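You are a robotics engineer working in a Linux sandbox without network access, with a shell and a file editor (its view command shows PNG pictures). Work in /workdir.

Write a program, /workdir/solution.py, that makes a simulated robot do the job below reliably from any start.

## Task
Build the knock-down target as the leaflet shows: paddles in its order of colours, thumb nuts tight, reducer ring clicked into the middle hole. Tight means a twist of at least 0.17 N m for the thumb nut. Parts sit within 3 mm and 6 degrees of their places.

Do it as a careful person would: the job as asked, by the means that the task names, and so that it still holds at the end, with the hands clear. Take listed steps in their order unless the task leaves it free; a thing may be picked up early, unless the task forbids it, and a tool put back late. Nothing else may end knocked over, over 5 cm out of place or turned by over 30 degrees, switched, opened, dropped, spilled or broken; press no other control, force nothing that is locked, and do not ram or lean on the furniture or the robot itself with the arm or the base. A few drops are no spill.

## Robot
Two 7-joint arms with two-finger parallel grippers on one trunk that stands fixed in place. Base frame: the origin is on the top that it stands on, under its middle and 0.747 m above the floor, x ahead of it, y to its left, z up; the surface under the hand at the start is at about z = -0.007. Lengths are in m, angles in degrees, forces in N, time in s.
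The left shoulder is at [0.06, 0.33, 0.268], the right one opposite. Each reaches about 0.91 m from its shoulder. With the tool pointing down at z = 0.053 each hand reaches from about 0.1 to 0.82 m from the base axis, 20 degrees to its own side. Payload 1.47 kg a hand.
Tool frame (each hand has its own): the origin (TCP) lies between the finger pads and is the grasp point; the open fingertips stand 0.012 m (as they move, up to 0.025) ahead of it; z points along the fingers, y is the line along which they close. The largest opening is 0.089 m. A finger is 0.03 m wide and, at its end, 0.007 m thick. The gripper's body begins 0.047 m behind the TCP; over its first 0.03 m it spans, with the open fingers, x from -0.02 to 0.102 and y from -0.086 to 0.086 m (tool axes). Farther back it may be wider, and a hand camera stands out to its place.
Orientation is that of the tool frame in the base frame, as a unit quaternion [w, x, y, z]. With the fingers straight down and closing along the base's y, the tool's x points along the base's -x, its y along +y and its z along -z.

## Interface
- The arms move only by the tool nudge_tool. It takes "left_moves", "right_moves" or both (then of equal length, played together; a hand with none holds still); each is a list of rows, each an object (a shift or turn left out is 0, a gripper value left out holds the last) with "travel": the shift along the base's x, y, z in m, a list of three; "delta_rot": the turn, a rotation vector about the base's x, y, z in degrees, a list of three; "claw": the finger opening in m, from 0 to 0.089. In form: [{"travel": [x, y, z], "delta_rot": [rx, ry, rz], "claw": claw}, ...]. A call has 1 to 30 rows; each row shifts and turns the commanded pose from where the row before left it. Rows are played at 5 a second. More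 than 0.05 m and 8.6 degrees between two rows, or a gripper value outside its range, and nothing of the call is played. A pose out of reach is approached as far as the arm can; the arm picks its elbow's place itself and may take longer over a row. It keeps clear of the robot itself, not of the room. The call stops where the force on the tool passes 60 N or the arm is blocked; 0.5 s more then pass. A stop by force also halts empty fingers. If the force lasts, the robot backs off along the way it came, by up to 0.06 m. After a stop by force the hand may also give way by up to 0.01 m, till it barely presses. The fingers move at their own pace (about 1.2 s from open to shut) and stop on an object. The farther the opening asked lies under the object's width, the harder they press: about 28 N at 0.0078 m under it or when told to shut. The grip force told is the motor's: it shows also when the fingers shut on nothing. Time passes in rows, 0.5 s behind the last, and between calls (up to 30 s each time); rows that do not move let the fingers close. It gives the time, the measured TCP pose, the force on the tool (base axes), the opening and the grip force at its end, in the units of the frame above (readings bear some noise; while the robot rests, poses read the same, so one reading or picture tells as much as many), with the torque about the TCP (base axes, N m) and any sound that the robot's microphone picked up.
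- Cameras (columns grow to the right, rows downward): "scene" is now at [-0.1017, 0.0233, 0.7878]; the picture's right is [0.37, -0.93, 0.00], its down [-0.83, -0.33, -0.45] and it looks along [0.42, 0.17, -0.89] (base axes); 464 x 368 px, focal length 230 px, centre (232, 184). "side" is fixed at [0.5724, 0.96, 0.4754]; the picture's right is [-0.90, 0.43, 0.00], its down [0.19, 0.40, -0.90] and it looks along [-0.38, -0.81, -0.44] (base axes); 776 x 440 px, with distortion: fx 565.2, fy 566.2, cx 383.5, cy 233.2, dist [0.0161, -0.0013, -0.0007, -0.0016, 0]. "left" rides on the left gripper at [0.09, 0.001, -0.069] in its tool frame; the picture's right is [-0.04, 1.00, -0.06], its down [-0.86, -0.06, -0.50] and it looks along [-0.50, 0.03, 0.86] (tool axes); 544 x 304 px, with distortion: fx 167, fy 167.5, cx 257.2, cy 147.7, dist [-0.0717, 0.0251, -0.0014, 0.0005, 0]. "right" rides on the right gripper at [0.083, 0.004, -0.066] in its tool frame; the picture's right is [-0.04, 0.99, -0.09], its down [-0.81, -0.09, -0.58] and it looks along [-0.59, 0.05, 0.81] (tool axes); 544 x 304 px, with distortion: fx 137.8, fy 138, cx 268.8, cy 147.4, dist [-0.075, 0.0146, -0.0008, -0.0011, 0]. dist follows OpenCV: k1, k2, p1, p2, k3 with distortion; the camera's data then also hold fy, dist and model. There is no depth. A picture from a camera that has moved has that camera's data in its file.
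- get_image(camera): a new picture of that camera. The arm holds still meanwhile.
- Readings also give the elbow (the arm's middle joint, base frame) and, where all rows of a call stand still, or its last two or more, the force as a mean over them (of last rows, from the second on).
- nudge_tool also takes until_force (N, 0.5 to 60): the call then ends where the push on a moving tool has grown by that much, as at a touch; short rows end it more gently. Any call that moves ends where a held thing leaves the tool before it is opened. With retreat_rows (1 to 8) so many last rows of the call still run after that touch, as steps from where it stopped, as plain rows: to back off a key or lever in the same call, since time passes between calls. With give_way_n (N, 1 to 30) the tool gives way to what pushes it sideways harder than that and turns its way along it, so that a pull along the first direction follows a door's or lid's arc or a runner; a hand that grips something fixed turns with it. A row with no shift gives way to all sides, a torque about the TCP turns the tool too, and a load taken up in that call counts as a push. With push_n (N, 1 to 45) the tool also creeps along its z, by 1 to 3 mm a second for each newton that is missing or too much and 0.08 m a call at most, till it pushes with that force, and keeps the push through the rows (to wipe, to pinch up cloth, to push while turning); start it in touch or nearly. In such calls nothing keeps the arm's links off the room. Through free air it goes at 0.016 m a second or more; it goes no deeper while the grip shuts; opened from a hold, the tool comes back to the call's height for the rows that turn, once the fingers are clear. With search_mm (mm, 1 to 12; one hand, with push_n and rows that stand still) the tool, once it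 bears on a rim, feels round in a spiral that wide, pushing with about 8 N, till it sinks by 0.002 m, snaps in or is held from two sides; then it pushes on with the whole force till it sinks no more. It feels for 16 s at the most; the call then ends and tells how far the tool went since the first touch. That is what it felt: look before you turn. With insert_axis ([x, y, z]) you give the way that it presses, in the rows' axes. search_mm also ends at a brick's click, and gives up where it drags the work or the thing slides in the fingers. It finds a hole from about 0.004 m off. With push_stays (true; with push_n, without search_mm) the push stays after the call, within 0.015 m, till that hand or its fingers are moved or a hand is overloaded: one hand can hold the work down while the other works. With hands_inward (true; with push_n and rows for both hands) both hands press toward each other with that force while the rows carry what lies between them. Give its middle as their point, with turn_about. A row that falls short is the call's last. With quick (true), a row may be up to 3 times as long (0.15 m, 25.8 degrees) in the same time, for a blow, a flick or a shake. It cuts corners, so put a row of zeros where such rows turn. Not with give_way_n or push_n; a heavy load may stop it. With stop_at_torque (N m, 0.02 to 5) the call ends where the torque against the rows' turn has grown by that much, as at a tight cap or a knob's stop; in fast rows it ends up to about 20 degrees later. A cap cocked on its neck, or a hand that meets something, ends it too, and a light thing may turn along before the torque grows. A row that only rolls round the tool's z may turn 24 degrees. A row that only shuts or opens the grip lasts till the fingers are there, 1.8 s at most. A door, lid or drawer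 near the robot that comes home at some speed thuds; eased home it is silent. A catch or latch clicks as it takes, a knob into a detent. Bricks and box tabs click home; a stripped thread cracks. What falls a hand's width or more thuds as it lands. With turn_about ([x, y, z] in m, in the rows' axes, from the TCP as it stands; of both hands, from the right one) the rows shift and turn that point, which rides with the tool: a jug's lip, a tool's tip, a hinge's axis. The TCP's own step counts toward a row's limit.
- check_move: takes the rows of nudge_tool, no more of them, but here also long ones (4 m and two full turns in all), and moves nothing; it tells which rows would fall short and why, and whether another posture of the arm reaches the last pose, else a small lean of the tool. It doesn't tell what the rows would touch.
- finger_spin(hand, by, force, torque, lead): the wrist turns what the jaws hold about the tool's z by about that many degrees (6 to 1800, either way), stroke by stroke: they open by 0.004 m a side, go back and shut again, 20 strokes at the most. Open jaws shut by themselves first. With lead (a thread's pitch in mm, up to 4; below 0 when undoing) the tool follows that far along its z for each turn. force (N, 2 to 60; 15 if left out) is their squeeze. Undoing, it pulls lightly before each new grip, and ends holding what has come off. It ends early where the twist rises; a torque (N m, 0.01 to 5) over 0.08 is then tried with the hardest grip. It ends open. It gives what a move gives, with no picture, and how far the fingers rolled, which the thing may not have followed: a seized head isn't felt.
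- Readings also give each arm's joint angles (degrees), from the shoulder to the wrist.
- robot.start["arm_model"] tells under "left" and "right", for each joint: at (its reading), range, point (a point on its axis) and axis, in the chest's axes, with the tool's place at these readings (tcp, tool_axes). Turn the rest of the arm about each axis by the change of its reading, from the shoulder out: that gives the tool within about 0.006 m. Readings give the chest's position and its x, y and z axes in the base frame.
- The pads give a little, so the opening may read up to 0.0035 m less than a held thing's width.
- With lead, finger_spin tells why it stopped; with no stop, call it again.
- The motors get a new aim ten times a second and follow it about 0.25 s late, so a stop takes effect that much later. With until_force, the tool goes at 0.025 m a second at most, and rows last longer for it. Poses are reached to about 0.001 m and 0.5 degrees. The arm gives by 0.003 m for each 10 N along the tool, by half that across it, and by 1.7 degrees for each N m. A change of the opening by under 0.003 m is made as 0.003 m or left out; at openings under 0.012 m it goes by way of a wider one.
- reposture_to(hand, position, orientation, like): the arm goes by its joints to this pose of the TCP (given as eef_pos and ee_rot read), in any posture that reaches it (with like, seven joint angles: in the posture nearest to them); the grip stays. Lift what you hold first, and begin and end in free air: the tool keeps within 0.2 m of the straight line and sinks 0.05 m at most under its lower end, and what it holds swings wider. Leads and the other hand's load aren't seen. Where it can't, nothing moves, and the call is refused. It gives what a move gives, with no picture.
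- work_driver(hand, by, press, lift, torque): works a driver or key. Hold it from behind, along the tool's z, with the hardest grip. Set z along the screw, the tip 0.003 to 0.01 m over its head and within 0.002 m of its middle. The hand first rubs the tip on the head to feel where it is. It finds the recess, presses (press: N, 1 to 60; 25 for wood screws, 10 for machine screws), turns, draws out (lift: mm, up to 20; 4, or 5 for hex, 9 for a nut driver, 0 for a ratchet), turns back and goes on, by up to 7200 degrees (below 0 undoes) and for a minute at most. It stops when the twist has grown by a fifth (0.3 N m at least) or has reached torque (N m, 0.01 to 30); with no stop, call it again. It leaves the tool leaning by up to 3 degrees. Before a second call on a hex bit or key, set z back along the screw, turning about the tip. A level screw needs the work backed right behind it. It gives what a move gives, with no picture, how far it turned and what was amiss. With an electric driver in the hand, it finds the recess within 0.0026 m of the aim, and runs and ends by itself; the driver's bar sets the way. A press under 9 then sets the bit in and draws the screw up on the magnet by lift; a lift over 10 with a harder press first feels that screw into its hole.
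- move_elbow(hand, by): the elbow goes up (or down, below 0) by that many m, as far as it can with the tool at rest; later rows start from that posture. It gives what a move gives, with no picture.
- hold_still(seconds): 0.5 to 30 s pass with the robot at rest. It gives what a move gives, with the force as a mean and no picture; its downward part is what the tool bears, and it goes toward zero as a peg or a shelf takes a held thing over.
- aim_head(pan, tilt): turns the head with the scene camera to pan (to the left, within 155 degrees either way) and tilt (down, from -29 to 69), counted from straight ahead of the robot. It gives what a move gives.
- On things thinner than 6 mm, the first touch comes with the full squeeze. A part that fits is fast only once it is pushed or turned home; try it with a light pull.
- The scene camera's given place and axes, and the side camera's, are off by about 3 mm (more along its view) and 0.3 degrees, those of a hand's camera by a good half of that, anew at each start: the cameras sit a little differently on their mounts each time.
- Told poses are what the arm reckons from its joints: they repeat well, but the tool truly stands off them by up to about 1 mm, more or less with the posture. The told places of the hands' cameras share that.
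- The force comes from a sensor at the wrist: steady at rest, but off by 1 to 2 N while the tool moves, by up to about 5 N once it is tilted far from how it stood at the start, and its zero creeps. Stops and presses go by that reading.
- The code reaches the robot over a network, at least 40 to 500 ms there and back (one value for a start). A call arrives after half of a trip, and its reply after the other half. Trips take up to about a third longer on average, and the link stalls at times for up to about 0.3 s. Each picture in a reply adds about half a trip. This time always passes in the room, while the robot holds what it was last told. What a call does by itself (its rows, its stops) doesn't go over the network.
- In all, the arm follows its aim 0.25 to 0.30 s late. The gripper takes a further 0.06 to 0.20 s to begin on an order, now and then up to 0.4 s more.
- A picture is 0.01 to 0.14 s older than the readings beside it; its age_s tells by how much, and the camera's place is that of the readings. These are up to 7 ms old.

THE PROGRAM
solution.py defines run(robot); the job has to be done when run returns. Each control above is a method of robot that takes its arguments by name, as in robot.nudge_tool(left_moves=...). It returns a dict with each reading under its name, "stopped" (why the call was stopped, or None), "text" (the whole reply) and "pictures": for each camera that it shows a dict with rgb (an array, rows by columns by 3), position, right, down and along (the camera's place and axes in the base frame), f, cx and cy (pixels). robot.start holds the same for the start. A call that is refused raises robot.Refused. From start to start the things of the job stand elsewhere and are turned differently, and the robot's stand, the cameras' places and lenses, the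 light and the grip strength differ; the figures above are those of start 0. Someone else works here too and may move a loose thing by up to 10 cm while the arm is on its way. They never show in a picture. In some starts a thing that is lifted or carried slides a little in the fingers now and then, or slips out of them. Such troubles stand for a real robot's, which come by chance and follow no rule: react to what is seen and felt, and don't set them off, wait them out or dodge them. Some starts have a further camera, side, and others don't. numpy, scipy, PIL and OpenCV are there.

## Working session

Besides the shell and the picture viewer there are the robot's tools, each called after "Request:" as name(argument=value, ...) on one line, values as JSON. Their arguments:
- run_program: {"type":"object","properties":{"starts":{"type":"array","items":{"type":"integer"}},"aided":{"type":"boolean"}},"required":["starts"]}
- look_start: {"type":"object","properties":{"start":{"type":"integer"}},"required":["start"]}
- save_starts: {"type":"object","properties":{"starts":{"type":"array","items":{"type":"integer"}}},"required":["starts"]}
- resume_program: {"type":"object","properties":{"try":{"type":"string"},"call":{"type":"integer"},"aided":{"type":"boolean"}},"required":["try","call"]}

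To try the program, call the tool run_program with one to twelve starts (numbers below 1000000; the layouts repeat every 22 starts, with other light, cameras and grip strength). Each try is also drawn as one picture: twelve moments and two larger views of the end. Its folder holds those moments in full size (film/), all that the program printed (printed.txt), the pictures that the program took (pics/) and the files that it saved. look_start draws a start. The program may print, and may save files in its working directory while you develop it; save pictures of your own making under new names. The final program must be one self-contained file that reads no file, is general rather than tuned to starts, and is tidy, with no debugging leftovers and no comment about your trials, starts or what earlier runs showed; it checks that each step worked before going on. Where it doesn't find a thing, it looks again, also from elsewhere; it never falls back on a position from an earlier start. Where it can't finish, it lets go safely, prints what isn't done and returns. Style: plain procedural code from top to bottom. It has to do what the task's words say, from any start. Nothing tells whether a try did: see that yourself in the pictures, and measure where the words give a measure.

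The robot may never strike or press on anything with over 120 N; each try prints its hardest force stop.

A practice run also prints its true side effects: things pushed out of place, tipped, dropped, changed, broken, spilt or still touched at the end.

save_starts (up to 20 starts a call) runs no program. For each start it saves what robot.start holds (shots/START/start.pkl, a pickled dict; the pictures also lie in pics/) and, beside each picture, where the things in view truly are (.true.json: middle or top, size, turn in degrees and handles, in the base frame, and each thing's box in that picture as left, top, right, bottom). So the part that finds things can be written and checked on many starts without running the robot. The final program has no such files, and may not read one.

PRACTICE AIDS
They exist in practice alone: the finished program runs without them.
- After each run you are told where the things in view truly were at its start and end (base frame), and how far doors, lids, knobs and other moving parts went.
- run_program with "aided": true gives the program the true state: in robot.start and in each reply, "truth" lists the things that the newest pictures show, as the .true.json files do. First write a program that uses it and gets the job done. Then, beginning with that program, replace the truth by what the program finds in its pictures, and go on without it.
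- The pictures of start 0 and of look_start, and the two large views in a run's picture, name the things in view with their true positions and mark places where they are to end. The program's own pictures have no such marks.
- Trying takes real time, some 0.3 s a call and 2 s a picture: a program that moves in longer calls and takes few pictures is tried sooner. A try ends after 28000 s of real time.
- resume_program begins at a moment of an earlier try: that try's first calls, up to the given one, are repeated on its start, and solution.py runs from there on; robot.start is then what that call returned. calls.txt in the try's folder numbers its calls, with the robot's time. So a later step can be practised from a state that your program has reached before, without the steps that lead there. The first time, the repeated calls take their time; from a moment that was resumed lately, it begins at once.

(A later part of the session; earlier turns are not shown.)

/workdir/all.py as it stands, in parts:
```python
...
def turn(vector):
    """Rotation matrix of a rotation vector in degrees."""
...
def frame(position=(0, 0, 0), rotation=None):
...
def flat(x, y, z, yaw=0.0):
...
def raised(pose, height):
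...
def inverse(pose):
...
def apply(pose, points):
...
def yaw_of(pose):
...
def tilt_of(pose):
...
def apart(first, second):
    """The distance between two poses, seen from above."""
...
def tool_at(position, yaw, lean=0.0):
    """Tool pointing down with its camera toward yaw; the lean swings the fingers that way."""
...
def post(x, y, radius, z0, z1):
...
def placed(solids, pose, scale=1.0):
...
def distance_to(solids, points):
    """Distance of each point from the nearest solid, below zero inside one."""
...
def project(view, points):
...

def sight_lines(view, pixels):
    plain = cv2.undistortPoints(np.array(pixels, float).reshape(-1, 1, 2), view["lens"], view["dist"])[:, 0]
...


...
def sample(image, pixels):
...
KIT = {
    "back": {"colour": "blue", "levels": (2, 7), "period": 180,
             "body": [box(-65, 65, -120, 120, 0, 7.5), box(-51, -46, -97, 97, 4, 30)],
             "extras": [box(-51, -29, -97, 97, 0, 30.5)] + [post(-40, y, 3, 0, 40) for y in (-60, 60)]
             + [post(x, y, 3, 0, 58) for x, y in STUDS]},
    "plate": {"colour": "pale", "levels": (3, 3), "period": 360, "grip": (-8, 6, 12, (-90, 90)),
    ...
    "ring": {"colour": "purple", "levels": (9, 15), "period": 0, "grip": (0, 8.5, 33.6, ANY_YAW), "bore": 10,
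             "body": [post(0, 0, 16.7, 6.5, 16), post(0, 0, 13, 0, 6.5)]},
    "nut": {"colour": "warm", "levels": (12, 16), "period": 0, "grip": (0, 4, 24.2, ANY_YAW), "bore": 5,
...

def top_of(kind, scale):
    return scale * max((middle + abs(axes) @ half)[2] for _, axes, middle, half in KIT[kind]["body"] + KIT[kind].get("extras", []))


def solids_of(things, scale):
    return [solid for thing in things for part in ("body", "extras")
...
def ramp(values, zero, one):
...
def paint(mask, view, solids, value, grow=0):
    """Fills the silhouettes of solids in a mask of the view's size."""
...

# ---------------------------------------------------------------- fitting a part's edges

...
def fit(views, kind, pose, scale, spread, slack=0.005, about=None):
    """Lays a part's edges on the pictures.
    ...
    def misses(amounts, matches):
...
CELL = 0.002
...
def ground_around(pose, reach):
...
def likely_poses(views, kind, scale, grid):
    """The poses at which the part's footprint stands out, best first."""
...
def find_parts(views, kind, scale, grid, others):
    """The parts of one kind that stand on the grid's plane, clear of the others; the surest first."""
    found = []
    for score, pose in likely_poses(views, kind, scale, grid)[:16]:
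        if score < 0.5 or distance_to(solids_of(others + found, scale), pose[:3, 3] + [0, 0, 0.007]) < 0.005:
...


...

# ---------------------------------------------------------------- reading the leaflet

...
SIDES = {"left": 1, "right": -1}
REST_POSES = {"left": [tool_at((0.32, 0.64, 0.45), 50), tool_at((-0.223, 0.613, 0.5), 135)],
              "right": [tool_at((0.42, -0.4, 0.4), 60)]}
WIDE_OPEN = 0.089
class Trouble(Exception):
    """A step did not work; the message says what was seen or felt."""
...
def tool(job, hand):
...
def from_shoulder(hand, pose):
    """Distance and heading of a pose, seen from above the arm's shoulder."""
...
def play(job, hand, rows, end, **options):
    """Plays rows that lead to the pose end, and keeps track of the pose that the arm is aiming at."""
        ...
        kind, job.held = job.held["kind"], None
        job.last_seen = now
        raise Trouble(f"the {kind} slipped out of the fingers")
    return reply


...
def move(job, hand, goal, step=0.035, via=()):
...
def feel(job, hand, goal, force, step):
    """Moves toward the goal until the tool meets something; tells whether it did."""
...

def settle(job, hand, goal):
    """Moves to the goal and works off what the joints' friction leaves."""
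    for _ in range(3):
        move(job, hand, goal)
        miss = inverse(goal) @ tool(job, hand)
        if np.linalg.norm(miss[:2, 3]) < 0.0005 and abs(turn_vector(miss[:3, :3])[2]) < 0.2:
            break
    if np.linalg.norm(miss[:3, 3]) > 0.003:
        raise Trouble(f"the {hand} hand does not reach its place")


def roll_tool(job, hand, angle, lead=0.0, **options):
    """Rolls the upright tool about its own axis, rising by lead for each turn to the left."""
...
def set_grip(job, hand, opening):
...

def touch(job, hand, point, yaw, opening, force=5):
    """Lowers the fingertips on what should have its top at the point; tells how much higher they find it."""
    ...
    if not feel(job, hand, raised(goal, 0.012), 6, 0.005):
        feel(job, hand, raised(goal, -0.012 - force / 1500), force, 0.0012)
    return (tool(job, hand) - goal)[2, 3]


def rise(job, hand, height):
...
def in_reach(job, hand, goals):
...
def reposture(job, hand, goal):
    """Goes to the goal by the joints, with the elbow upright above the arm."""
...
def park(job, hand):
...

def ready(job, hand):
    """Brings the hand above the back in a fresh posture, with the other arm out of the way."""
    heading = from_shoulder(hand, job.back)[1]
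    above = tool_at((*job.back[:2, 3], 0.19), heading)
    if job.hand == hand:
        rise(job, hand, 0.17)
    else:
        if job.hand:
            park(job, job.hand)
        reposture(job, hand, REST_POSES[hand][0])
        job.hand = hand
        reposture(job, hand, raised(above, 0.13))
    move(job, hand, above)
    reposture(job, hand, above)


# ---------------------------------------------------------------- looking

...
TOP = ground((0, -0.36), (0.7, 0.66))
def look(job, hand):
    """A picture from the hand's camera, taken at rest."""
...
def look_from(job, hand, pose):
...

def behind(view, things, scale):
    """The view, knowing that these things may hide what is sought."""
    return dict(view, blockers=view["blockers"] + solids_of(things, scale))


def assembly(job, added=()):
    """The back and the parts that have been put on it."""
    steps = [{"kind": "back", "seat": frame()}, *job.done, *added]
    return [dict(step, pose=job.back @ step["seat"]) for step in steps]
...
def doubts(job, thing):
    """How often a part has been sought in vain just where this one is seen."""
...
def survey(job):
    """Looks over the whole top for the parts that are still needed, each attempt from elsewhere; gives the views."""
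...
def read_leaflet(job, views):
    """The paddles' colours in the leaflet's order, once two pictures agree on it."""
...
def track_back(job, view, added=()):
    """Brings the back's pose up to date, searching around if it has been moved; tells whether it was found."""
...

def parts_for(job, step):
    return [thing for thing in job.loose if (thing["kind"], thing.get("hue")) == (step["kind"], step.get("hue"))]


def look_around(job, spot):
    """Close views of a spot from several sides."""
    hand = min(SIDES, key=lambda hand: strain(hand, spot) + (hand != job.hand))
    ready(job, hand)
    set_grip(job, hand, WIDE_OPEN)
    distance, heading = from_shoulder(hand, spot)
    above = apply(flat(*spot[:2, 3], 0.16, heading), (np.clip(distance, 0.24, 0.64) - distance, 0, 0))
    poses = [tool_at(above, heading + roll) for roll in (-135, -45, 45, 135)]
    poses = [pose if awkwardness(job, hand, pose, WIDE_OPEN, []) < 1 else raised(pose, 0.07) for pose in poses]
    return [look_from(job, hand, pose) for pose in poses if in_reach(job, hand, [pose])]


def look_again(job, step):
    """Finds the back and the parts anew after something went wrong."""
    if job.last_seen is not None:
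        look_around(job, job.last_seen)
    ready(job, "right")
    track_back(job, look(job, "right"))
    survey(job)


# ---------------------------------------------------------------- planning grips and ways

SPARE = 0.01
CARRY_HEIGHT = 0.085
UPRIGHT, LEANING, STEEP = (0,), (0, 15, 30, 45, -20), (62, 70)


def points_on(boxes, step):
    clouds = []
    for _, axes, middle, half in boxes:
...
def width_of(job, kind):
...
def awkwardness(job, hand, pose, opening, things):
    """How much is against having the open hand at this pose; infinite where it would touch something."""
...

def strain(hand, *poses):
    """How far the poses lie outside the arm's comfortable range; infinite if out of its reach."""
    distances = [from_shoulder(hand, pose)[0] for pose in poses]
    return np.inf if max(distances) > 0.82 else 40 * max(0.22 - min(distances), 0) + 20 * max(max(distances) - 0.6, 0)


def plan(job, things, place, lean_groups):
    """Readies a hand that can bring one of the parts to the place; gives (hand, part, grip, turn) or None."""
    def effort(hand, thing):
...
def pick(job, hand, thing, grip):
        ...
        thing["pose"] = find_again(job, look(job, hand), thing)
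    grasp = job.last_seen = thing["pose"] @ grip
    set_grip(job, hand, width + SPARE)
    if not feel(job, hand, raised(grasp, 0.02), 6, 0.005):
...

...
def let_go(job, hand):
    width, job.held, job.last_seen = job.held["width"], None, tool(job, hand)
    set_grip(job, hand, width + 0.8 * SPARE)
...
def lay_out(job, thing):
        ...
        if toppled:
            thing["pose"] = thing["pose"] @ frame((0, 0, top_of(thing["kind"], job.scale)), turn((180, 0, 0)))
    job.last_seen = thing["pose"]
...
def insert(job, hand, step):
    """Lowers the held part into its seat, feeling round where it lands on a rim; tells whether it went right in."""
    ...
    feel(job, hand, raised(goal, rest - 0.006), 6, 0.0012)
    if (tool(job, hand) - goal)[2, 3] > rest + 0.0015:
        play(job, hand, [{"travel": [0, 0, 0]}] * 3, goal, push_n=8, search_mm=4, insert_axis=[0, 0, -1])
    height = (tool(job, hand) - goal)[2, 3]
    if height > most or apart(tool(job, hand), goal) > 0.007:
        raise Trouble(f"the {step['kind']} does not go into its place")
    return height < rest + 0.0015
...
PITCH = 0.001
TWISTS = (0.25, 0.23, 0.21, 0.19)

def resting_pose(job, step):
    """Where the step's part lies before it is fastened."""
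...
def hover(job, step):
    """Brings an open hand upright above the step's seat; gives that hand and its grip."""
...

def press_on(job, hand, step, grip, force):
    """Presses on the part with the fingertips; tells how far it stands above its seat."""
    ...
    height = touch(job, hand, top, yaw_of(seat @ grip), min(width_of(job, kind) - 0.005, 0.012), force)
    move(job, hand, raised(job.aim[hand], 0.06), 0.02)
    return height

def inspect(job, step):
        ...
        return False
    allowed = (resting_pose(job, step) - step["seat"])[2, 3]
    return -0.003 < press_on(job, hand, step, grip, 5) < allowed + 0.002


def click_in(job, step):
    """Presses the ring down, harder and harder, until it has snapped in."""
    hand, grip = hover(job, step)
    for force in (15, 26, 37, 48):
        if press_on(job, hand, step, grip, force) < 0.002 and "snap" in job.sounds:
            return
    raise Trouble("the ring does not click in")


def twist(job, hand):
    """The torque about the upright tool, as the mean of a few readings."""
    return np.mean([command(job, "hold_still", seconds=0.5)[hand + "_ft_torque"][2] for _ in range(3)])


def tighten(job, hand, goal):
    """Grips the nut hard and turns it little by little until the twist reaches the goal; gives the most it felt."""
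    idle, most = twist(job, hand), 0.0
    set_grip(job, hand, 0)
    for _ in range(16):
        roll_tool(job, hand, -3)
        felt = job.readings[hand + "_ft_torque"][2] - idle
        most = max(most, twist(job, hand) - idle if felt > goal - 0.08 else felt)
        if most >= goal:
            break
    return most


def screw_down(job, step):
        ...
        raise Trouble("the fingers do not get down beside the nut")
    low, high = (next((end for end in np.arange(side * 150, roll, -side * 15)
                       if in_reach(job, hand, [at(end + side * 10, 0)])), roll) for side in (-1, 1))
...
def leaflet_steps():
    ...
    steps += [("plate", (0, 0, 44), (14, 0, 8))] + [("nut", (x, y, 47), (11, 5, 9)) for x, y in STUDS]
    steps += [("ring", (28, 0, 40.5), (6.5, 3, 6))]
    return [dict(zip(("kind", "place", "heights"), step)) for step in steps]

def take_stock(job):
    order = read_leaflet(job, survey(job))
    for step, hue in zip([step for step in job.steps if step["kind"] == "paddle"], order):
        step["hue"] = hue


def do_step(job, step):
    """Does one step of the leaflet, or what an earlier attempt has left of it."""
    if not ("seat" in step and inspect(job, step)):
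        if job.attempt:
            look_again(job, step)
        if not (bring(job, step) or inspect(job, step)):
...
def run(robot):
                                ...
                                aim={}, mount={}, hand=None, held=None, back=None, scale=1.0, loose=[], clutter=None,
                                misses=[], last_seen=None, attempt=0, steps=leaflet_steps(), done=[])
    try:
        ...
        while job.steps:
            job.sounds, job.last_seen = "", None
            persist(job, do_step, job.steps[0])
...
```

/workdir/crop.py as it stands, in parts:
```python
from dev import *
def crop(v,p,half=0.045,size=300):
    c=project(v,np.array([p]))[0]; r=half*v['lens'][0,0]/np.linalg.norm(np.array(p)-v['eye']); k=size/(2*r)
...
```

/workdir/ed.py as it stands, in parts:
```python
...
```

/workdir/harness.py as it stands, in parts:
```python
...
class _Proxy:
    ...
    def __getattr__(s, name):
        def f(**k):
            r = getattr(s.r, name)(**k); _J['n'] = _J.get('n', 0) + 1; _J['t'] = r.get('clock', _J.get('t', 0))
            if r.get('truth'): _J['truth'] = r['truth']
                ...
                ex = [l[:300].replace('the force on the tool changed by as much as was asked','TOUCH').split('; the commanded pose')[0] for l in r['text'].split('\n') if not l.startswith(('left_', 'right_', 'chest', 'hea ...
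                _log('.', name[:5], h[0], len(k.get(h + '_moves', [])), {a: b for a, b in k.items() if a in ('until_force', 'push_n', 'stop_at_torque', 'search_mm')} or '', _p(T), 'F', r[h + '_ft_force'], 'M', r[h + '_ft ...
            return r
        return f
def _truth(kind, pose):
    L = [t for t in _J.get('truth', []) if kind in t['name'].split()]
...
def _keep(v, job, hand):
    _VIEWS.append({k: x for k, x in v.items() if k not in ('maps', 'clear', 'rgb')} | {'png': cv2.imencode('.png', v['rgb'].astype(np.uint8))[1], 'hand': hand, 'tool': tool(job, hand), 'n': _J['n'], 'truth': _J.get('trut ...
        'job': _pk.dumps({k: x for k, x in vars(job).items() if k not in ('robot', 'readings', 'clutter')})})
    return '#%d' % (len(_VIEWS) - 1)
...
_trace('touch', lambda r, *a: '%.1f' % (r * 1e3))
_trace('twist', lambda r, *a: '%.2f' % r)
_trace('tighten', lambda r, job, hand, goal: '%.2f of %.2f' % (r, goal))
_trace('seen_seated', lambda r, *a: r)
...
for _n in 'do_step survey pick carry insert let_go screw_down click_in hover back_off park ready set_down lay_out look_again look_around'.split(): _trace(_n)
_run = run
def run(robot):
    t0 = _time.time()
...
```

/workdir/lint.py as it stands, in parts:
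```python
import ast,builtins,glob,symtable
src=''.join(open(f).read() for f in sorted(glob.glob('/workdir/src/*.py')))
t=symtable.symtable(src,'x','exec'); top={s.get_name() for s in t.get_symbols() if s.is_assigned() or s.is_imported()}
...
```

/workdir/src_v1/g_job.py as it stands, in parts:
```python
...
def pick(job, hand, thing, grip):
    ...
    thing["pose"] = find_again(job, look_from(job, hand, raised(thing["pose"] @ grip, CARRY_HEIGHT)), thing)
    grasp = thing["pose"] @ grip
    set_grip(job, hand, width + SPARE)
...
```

View /workdir/v/a.png

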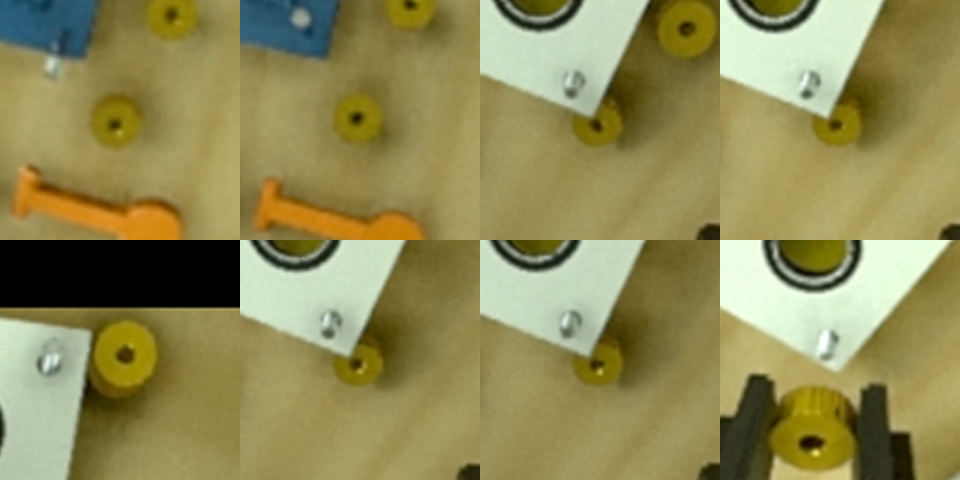

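```bash
cd /workdir && cat > /tmp/e4.py <<'EOF'
import sys; sys.path.insert(0,'/workdir')
from ed import *
subfn('sight_lines','')
sub('''"body": [post(0, 0, 16.7, 6.5, 16), post(0, 0, 13, 0, 6.5)]},''','''"body": [post(0, 0, 16.7, 6.5, 16), post(0, 0, 13, 0, 6.5)], "extras": [post(0, 0, 15, 0, 17.6)]},''')
subfn('top_of','''
def top_of(kind, scale):
    solids = solids_of([{"kind": kind, "pose": frame()}], scale)
    return max((middle + abs(axes) @ half)[2] for _, axes, middle, half in solids)
''')
subfn('behind','')
sub('''# ---------------------------------------------------------------- fitting a part's edges''','''def behind(view, things, scale):
    """The view, knowing that these things may hide what is sought; the high ones hide all that lies on the top."""
    solids = solids_of(things, scale)
    high = [solid for solid in solids if solid[2][2] > 0.04]
    return dict(view, blockers=view["blockers"] + solids, clear=paint(view["clear"].copy(), view, high, 0, 1))


# ---------------------------------------------------------------- fitting a part's edges''')
sub('''    found = []
    for score, pose in likely_poses(views, kind''','''    found, views = [], [behind(view, others, scale) for view in views]
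    for score, pose in likely_poses(views, kind''')
subfn('settle','''
def settle(job, hand, goal):
    """Moves to the goal and works off what the joints' friction leaves."""
    for _ in range(3):
        move(job, hand, goal)
        miss = inverse(goal) @ tool(job, hand)
        if np.linalg.norm(miss[:2, 3]) < 0.0006 and abs(yaw_of(miss)) < 0.25:
            break
    if np.linalg.norm(miss[:3, 3]) > 0.003 or abs(yaw_of(miss)) > 3:
        raise Trouble(f"the {hand} hand does not reach its place")
''')
sub('''def touch(job, hand, point, yaw, opening, force=5):''','''def touch(job, hand, point, yaw, opening):''')
sub('''raised(goal, -0.012 - force / 1500), force, 0.0012)''','''raised(goal, -0.012), 5, 0.0012)''')
subfn('ready','''
def ready(job, hand):
    """Brings the hand above the back in a fresh posture, with the other arm out of the way."""
    above = tool_at((*job.back[:2, 3], 0.19), from_shoulder(hand, job.back)[1])
    if job.hand != hand:
        if job.hand:
            park(job, job.hand)
        reposture(job, hand, REST_POSES[hand][0])
        job.hand = hand
        reposture(job, hand, raised(above, 0.13))
    elif job.readings[hand + "_elbow"][2] < 0.36:
        rise(job, hand, 0.25)
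        reposture(job, hand, raised(above, 0.13))
    rise(job, hand, 0.17)
    move(job, hand, above)
    reposture(job, hand, above)
''')
subfn('strain','''
def strain(hand, *poses):
    """How far the poses lie outside the arm's comfortable range; infinite if out of its reach."""
    distances = [from_shoulder(hand, pose)[0] for pose in poses]
    if max(distances) > 0.82:
        return np.inf
    return 80 * max(0.25 - min(distances), 0) + 20 * max(max(distances) - 0.63, 0)
''')
sub('''    if (tool(job, hand) - goal)[2, 3] > rest + 0.0015:
        play(job, hand, [{"travel": [0, 0, 0]}] * 3, goal, push_n=8, search_mm=4, insert_axis=[0, 0, -1])
    height = (tool(job, hand) - goal)[2, 3]
    if height > most or apart(tool(job, hand), goal) > 0.007:
''','''    for search in ({}, {"search_mm": 4}):
        if (tool(job, hand) - goal)[2, 3] > rest + 0.0015:
            push(job, hand, 8, **search)
    height = (tool(job, hand) - goal)[2, 3]
    if height > most or apart(tool(job, hand), goal) > 0.012:
        job.misses.append(job.held["pose"])
''')
sub('''def touch(job''','''def push(job, hand, force, **options):
    play(job, hand, [{"travel": [0, 0, 0]}] * 8, job.aim[hand], push_n=force, insert_axis=[0, 0, -1], **options)


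def touch(job''')
subfn('press_on','''
def felt_height(job, hand, step, grip):
    """Sets the fingertips on the part; tells how far it stands above its seat."""
    kind, seat = step["kind"], job.back @ step["seat"]
    top = apply(seat, (grip[0, 3], 0, top_of(kind, job.scale)))
    return touch(job, hand, top, yaw_of(seat @ grip), min(width_of(job, kind) - 0.005, 0.016))
''')
sub('''    allowed = (resting_pose(job, step) - step["seat"])[2, 3]
    return -0.003 < press_on(job, hand, step, grip, 5) < allowed + 0.002''','''    return -0.003 < felt_height(job, hand, step, grip) < (resting_pose(job, step) - step["seat"])[2, 3] + 0.002''')
subfn('click_in','''
def click_in(job, step):
    """Presses the ring down, harder and harder, until it has snapped in."""
    ready(job, min(SIDES, key=lambda hand: from_shoulder(hand, job.back)[0]))
    hand, grip = hover(job, step)
    for force in (15, 28, 40, 45):
        if felt_height(job, hand, step, grip) < 0.002 and "snap" in job.sounds:
            return
        push(job, hand, force)
    if "snap" not in job.sounds:
        felt_height(job, hand, step, grip)
        feel(job, hand, raised(job.aim[hand], -0.029), 52, 0.001)
    if "snap" not in job.sounds:
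        raise Trouble("the ring does not click in")
''')
subfn('twist','')
subfn('tighten','''
def tighten(job, hand, goal):
    """Grips the nut hard and turns it step by step up to the goal; gives the most twist felt twice in a row."""
    idle, last, most = job.readings[hand + "_ft_torque"][2], 0.0, 0.0
    set_grip(job, hand, 0)
    for _ in range(17):
        roll_tool(job, hand, -3)
        twist = job.readings[hand + "_ft_torque"][2] - idle
        most, last = max(most, min(twist, last)), twist
        if most >= goal:
            break
    return most
''')
sub('TWISTS = (0.25, 0.23, 0.21, 0.19)','TWISTS = (0.27, 0.24, 0.21, 0.19)')
sub('np.arange(side * 150, roll','np.arange(side * 135, roll')
sub('''            move(job, hand, raised(job.aim[hand], 0.06), 0.02)
            if abs(press_on(job, hand, step, grip, 5)) < 0.0025:''','''            move(job, hand, raised(job.aim[hand], 0.05), 0.02)
            if abs(felt_height(job, hand, step, grip)) < 0.0025:''')
sub('(6.5, 3, 6))]','(6.5, 1.2, 5))]')
sub('''        job.last_seen = now
''','''        job.lost = now
''')
sub('grasp = job.last_seen = thing','grasp = thing')
sub('width, job.held, job.last_seen = job.held["width"], None, tool(job, hand)','width, job.held, job.lost = job.held["width"], None, tool(job, hand)')
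sub('''    job.last_seen = thing["pose"]
''','')
sub('misses=[], last_seen=None,','misses=[], lost=None,')
sub('job.sounds, job.last_seen = "", None','job.sounds, job.lost = "", None')
subfn('take_stock','''
def take_stock(job):
    """Finds the parts, reads the leaflet, and notes the colours of each step's part."""
    views = survey(job)
    for step, hue in zip([step for step in job.steps if step["kind"] == "paddle"], read_leaflet(job, views)):
        step["hue"] = hue
    for step in job.steps:
        if not parts_for(job, step):
            raise Trouble(f"no {step['kind']} is to be seen")
        step["colours"] = colours_of(views, parts_for(job, step), job.scale)
''')
sub('''# ---------------------------------------------------------------- reading the leaflet''','''# ---------------------------------------------------------------- finding a part that has fallen

def colour_bins(view):
    """The cell of a colour histogram that each pixel falls in."""
    red, green, blue = cv2.split(np.log(cv2.GaussianBlur(view["rgb"], (0, 0), 0.6) + 12))
    cells = np.round([12 * (red - green) + 14, 8 * (blue - green) + 22, 4 * green]).astype(int)
    return np.ravel_multi_index(cells, (40, 40, 40), mode="clip")


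def histogram(views, masks):
    cells = np.concatenate([colour_bins(view)[mask * view["clear"] > 0] for view, mask in zip(views, masks)])
    counts = np.bincount(cells, minlength=40 ** 3).reshape(40, 40, 40) / max(len(cells), 1)
    return ndimage.gaussian_filter(counts, 1).ravel() + 1e-7


def colours_of(views, things, scale):
    """The histogram of the colours that these things show."""
    solids = [solid for thing in things for solid in placed(KIT[thing["kind"]]["body"], thing["pose"], scale)]
    return histogram(views, [cv2.erode(paint(0 * view["clear"], view, solids, 1), None, iterations=2) for view in views])


def evidence(views, step, scale, known, points):
    """From -1 to 1 for each point: whether the views show the part's colours there where no known thing has them."""
    odds = np.log(step["colours"] / (histogram(views, [1] * len(views)) + 0.002 * step["colours"]))
    match = (2 * ramp(odds / (odds @ step["colours"]), 0.1, 0.7) - 1)
    total, shown = 0, 0.5
    for view in views:
        explained = 0 * view["clear"]
        for thing in known:
            kind = KIT[thing["kind"]]
            holes = [post(x, y, radius, z, z) for x, y, radius, z in kind.get("marks", [])]
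            paint(explained, view, solids_of([thing], scale), float(kind["colour"] == KIT[step["kind"]]["colour"]), 1)
            paint(explained, view, placed(holes, thing["pose"], scale), 1)
        pixels = project(view, points)
        total += sample(np.minimum(match[colour_bins(view)], 1 - explained) * view["clear"], pixels)
        shown += sample(view["clear"], pixels)
    return total / shown


def stray_spots(views, step, scale, known, grid):
    """The places where a small patch of the part's colours shows, the clearest first."""
    patches = np.maximum(evidence(views, step, scale, known, grid + (0, 0, 0.008)), 0)
    spotty = cv2.GaussianBlur(patches, (0, 0), 3) - 2 * cv2.GaussianBlur(patches, (0, 0), 14)
    peaks = map(tuple, np.argwhere((spotty == ndimage.maximum_filter(spotty, 41)) & (spotty > 0.05)))
    return [frame(grid[peak]) for peak in sorted(peaks, key=lambda peak: -spotty[peak])]


def filling_poses(kind, scale, space, weights):
    """Poses in which the part fills the most weight in a grid of points, by random search; the best first."""
    random = np.random.default_rng(0)
    solids = solids_of([{"kind": kind, "pose": frame()}], scale)
    cloud = np.concatenate([random.uniform(-1, 1, (900, 3)) * half @ axes.T + middle for _, axes, middle, half in solids])
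    cloud = random.permutation(cloud[distance_to(solids, cloud) < 0])[:120]
    middle = cloud.mean(0)
    chance = np.maximum(ndimage.uniform_filter(weights, 3).ravel().astype(float), 1e-4) ** 3
    places = space.reshape(-1, 3)[random.choice(chance.size, 1500, p=chance / chance.sum())]
    tilts = random.normal(0, 0.25 if KIT[kind]["period"] else 1, (1500, 2))
    turns = Rotation.from_euler("xyz", np.c_[tilts, random.uniform(0, 2 * np.pi, 1500)]).as_matrix()
    scores, size = np.full(1500, -2.0), np.linalg.norm(cloud - middle, axis=1).mean()
    for stride in np.geomspace(0.5 * size, 0.0005, 40):
        new_places = places + random.normal(0, stride, places.shape) * (1, 1, 0.5)
        new_turns = Rotation.from_rotvec(random.normal(0, 0.6 * stride / size, places.shape)).as_matrix() @ turns
        points = (cloud - middle) @ new_turns.transpose(0, 2, 1) + new_places[:, None]
        new_scores = ndimage.map_coordinates(weights, ((points - space[0, 0, 0]) / CELL).T, order=1).mean(0)
        better = new_scores > scores
        places[better], turns[better], scores[better] = new_places[better], new_turns[better], new_scores[better]
    poses = []
    for k in np.argsort(-scores)[:600]:
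        pose = frame(places[k], turns[k]) @ frame(-middle)
        if sum(np.linalg.norm(apply(other, middle) - places[k]) < 0.015 for _, other in poses) < 3:
            poses.append((scores[k], pose))
    return poses


def find_stray(views, step, scale, known, spot):
    """The part near the spot however it lies, on the top or on other things, or None."""
    kind = step["kind"]
    space = ground_around(flat(*spot[:2, 3], 0), 0.15)[:, :, None] + np.arange(-3, 45)[:, None] * [0, 0, CELL]
    weights = evidence(views, step, scale, known, space)
    likely = weights > -0.7
    weights[likely] -= distance_to(solids_of(known, scale), space[likely]) < -0.002
    weights[space[..., 2] < -0.001] = -1
    views = [behind(view, known, scale) for view in views]
    found = []
    for score, pose in filling_poses(kind, scale, space, weights)[:9]:
        if score > 0.15:
            thing = fit(views, kind, pose, scale, (0.004, 0.004, 0.004, 6, 6, 6))
            found.append((thing["support"] * score ** 0.3, thing["pose"]))
    merit, pose = max(found, key=lambda entry: entry[0], default=(0, None))
    return dict(as_it_lies(kind, pose, scale), hue=step.get("hue"), merit=merit) if merit > 0.3 else None


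def end_for_end(kind, pose, scale):
    return pose @ frame((0, 0, top_of(kind, scale)), turn((180, 0, 0)))


def as_it_lies(kind, pose, scale):
    """The part, with its z upward and, if it is round, its y level; astray unless it stands flat on the top."""
    if pose[2, 2] < 0:
        pose = end_for_end(kind, pose, scale)
    if tilt_of(pose) < 7 and pose[2, 3] < 0.003:
        return {"kind": kind, "pose": flat(*pose[:2, 3], 0, yaw_of(pose))}
    if not KIT[kind]["period"]:
        heading = np.degrees(np.arctan2(pose[1, 2], pose[0, 2]))
        pose = flat(*pose[:3, 3], heading) @ frame(rotation=turn((0, tilt_of(pose), 0)))
    return {"kind": kind, "pose": pose, "astray": True}


# ---------------------------------------------------------------- reading the leaflet''')
sub('''thing["pose"] = thing["pose"] @ frame((0, 0, top_of(thing["kind"], job.scale)), turn((180, 0, 0)))''','''thing["pose"] = end_for_end(thing["kind"], thing["pose"], job.scale)''')
subfn('parts_for','''
def alike(things, step):
    return [thing for thing in things if (thing["kind"], thing.get("hue")) == (step["kind"], step.get("hue"))]
''')
import glob
for f in glob.glob('/workdir/src/*.py'):
    s=open(f).read(); open(f,'w').write(s.replace('parts_for(job, step)','alike(job.loose, step)'))
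subfn('look_around','''
def look_around(job, spot):
    """Close views of a spot from several sides."""
    distance, heading = from_shoulder("right", spot)
    above = apply(flat(*spot[:2, 3], 0.15, heading), (np.clip(distance, 0.24, 0.66) - distance, 0, 0))
    poses = [tool_at(above, heading + roll + 10 * (job.attempt % 3 - 1)) for roll in (-130, -65, 0, 65, 130)]
    poses = [pose if awkwardness(job, "right", pose, WIDE_OPEN, []) < 1 else raised(pose, 0.08) for pose in poses]
    ready(job, "right")
    return [look_from(job, "right", pose) for pose in poses if in_reach(job, "right", [pose])]
''')
subfn('look_again','''
def look_again(job, step):
    """Finds the back and the parts anew, and searches closely for the step's part if one is missing."""
    ready(job, "right")
    track_back(job, look(job, "right"))
    views = survey(job)
    sure = [thing for thing in job.loose if not (doubts(job, thing) and alike([thing], step))]
    if len(alike(sure, step)) >= len(alike(job.steps, step)):
        return
    spots = [thing["pose"] for thing in alike(job.loose, step) if doubts(job, thing)]
    spots += stray_spots(views, step, job.scale, assembly(job) + sure, TOP)[:3]
    for spot in spots if job.lost is None else [job.lost] + spots:
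        views = look_around(job, spot)
        thing = len(views) > 1 and find_stray(views, step, job.scale, assembly(job) + sure, spot)
        if thing and doubts(job, thing) < 3:
            job.loose = sure + [thing]
            return
''')
# harness
sub("""'J3 %.0f' % r[h + '_joint angles'][2],""","""_elbow(r, h),""")
sub("def _truth(kind, pose):","""def _elbow(r, h):
    a = np.array(r[h + '_eef_pos'][:2]) - [0.06, 0.33 * SIDES[h]]; e = np.array(r[h + '_elbow']) - [0.06, 0.33 * SIDES[h], 0]
    return 'E%.0f/%.0f' % (100 * (a[0] * e[1] - a[1] * e[0]) / np.linalg.norm(a), 100 * e[2])
def _truth(kind, pose):""")
sub("_trace('twist', lambda r, *a: '%.2f' % r)\n","""_trace('find_stray', lambda r, v, step, *a: r and '%s merit %.2f %s %s' % (_p(r['pose']), r['merit'], r.get('astray'), _truth(r['kind'], r['pose'])))
_trace('stray_spots', lambda r, *a: [(p[:2, 3] * 1e3).round() for p in r[:6]])
""")
sub("""            r = getattr(s.r, name)(**k); _J['n']""","""            drop = _J.pop('drop', None) if name == 'nudge_tool' else None
            if drop is not None:
                key = 'left_moves' if 'left_moves' in k else 'right_moves'; i = int(drop * len(k[key]))
                k[key][i]['claw'] = _J['job'].held['width'] + 0.012; k[key] = k[key][:i + 4]; _log('DROP', _J['job'].held['kind'], drop)
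            r = getattr(s.r, name)(**k)
            if drop is not None: r = dict(r, stopped='injected', text=r['text'] + ' left the tool')
            _J['n']""")
sub("""if k not in ('robot', 'readings', 'clutter')})})""","""if k not in ('robot', 'readings', 'clutter')} | {k: [{a: b for a, b in s.items() if a != 'colours'} for s in getattr(job, k)] for k in ('steps', 'done')})})""")
sub("_run = run\n","""import random as _rnd
_DROPS = {}
_carry = carry
def carry(job, hand, place):
    step = job.steps[0]
    if not step.get('tried') and 'seat' in step:
        step['tried'] = 1
        if _rnd.random() < _DROPS.get(step['kind'], 0): _J['drop'] = _rnd.random()
    return _carry(job, hand, place)
_run = run
""")
EOF
python /tmp/e4.py; python lint.py; cat > t6.py <<'EOF'
from crop import *
import sys,re
def stock(run):
    R=rawviews(run); k=next(i for i in range(len(R)) if pickle.loads(R[i]['job'])['loose']); J=lv(run,k)['job']; V=[lv(run,i) for i in range(k-5,k)]
    return lambda kind,hue: dict(kind=kind,hue=hue,colours=colours_of(V,alike(J.loose,dict(kind=kind,hue=hue)),J.scale))
def hunts(run):
    cur=None
    for l in open('runs/%s/log.txt'%run):
        if '> look_around' in l: cur=[]
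        elif cur is not None:
            m=re.search(r'look #(\d+)',l)
            if m: cur.append(int(m[1]))
            elif cur and ' . ' not in l: yield cur; cur=None
if __name__=='__main__':
  for run in ['020_start3','020_start7','020_start4','020_start11']:
    S=stock(run)
    for ks in hunts(run):
        V=[lv(run,k) for k in ks]; J=V[0]['job']; spot=J.last_seen; A=assembly(J)
        print(run,ks,V[0]['hand'])
        if V[0]['hand']!='right': continue
        for t in sorted(A[1:]+J.loose,key=lambda t:apart(t['pose'],spot))[:4]:
            t0=time.time(); r=find_stray(V,S(t['kind'],t.get('hue')),J.scale,[o for o in A+J.loose if o is not t],spot)
            print('  ',t['kind'],t.get('hue'),(t['pose'][:3,3]*1e3).round(),r and ((r['pose']-t['pose'])[:3,3]*1e3,round(tilt_of(r['pose']),1),round(r['merit'],2)),'%.1fs'%(time.time()-t0))
EOF
python t6.py | sed 's/np.float64//g; s/array//'
```

```text
unused set()
long [401, 546, 579, 917, 1011, 1148] 1521
020_start3 [36, 37, 38, 39] left
020_start3 [51, 52, 53, 54] right
   paddle orange [ 130. -123.    0.] (([-0.13, -1.74,  0.  ]), (0.0), (0.71)) 1.4s
   paddle yellow [ 184. -199.    0.] (([ 1.23, -1.53,  0.  ]), (0.0), (0.84)) 1.3s
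   ring None [231. -74.   0.] (([-3.22, -2.75,  8.72]), (29.4), (0.72)) 0.9s
   spacer None [195. -20.   0.] (([ 1.88, -1.07,  0.  ]), (0.0), (0.77)) 1.4s
020_start3 [90, 91, 92, 93] right
   spacer None [196. -20.   0.] (([0.25, 0.45, 0.  ]), (0.0), (0.82)) 1.3s
   ring None [231. -74.   0.] (([3.19, 1.12, 6.77]), (33.0), (0.84)) 0.8s
   paddle yellow [254.  33.  20.] (([ 10.11,   4.2 , -17.84]), (44.1), (0.55)) 1.3s
   paddle orange [257.  72.  20.] (([ 44.89,   6.28, -13.79]), (39.4), (0.33)) 1.4s
020_start7 [76, 77, 78, 79] left
020_start4 [82, 83, 84, 85] left
020_start11 [28, 29, 30, 31] left
```

```bash
cd /workdir && ls && wc -l src/*.py
```

```text
all.py
base.py
build.sh
cal.pkl
collect1.py
crop.py
dev.py
ed.py
harness.py
lg.sh
lint.py
m1.py
m2.py
m3.py
m4.py
m5.py
m6.py
m7.py
mech_base.py
mech_last.py
mock.py
pics
pr.sh
runs
shots
sn.py
solution.py
sq.py
src
src_v1
st.py
st2.py
start0
t1.py
t2.py
t3.py
t4.py
t5.py
t6.py
tools.py
v
  216 src/a_geometry.py
   44 src/b_kit.py
  406 src/c_vision.py
  199 src/d_arms.py
  181 src/e_look.py
  147 src/f_plan.py
  327 src/g_job.py
 1520 total
```

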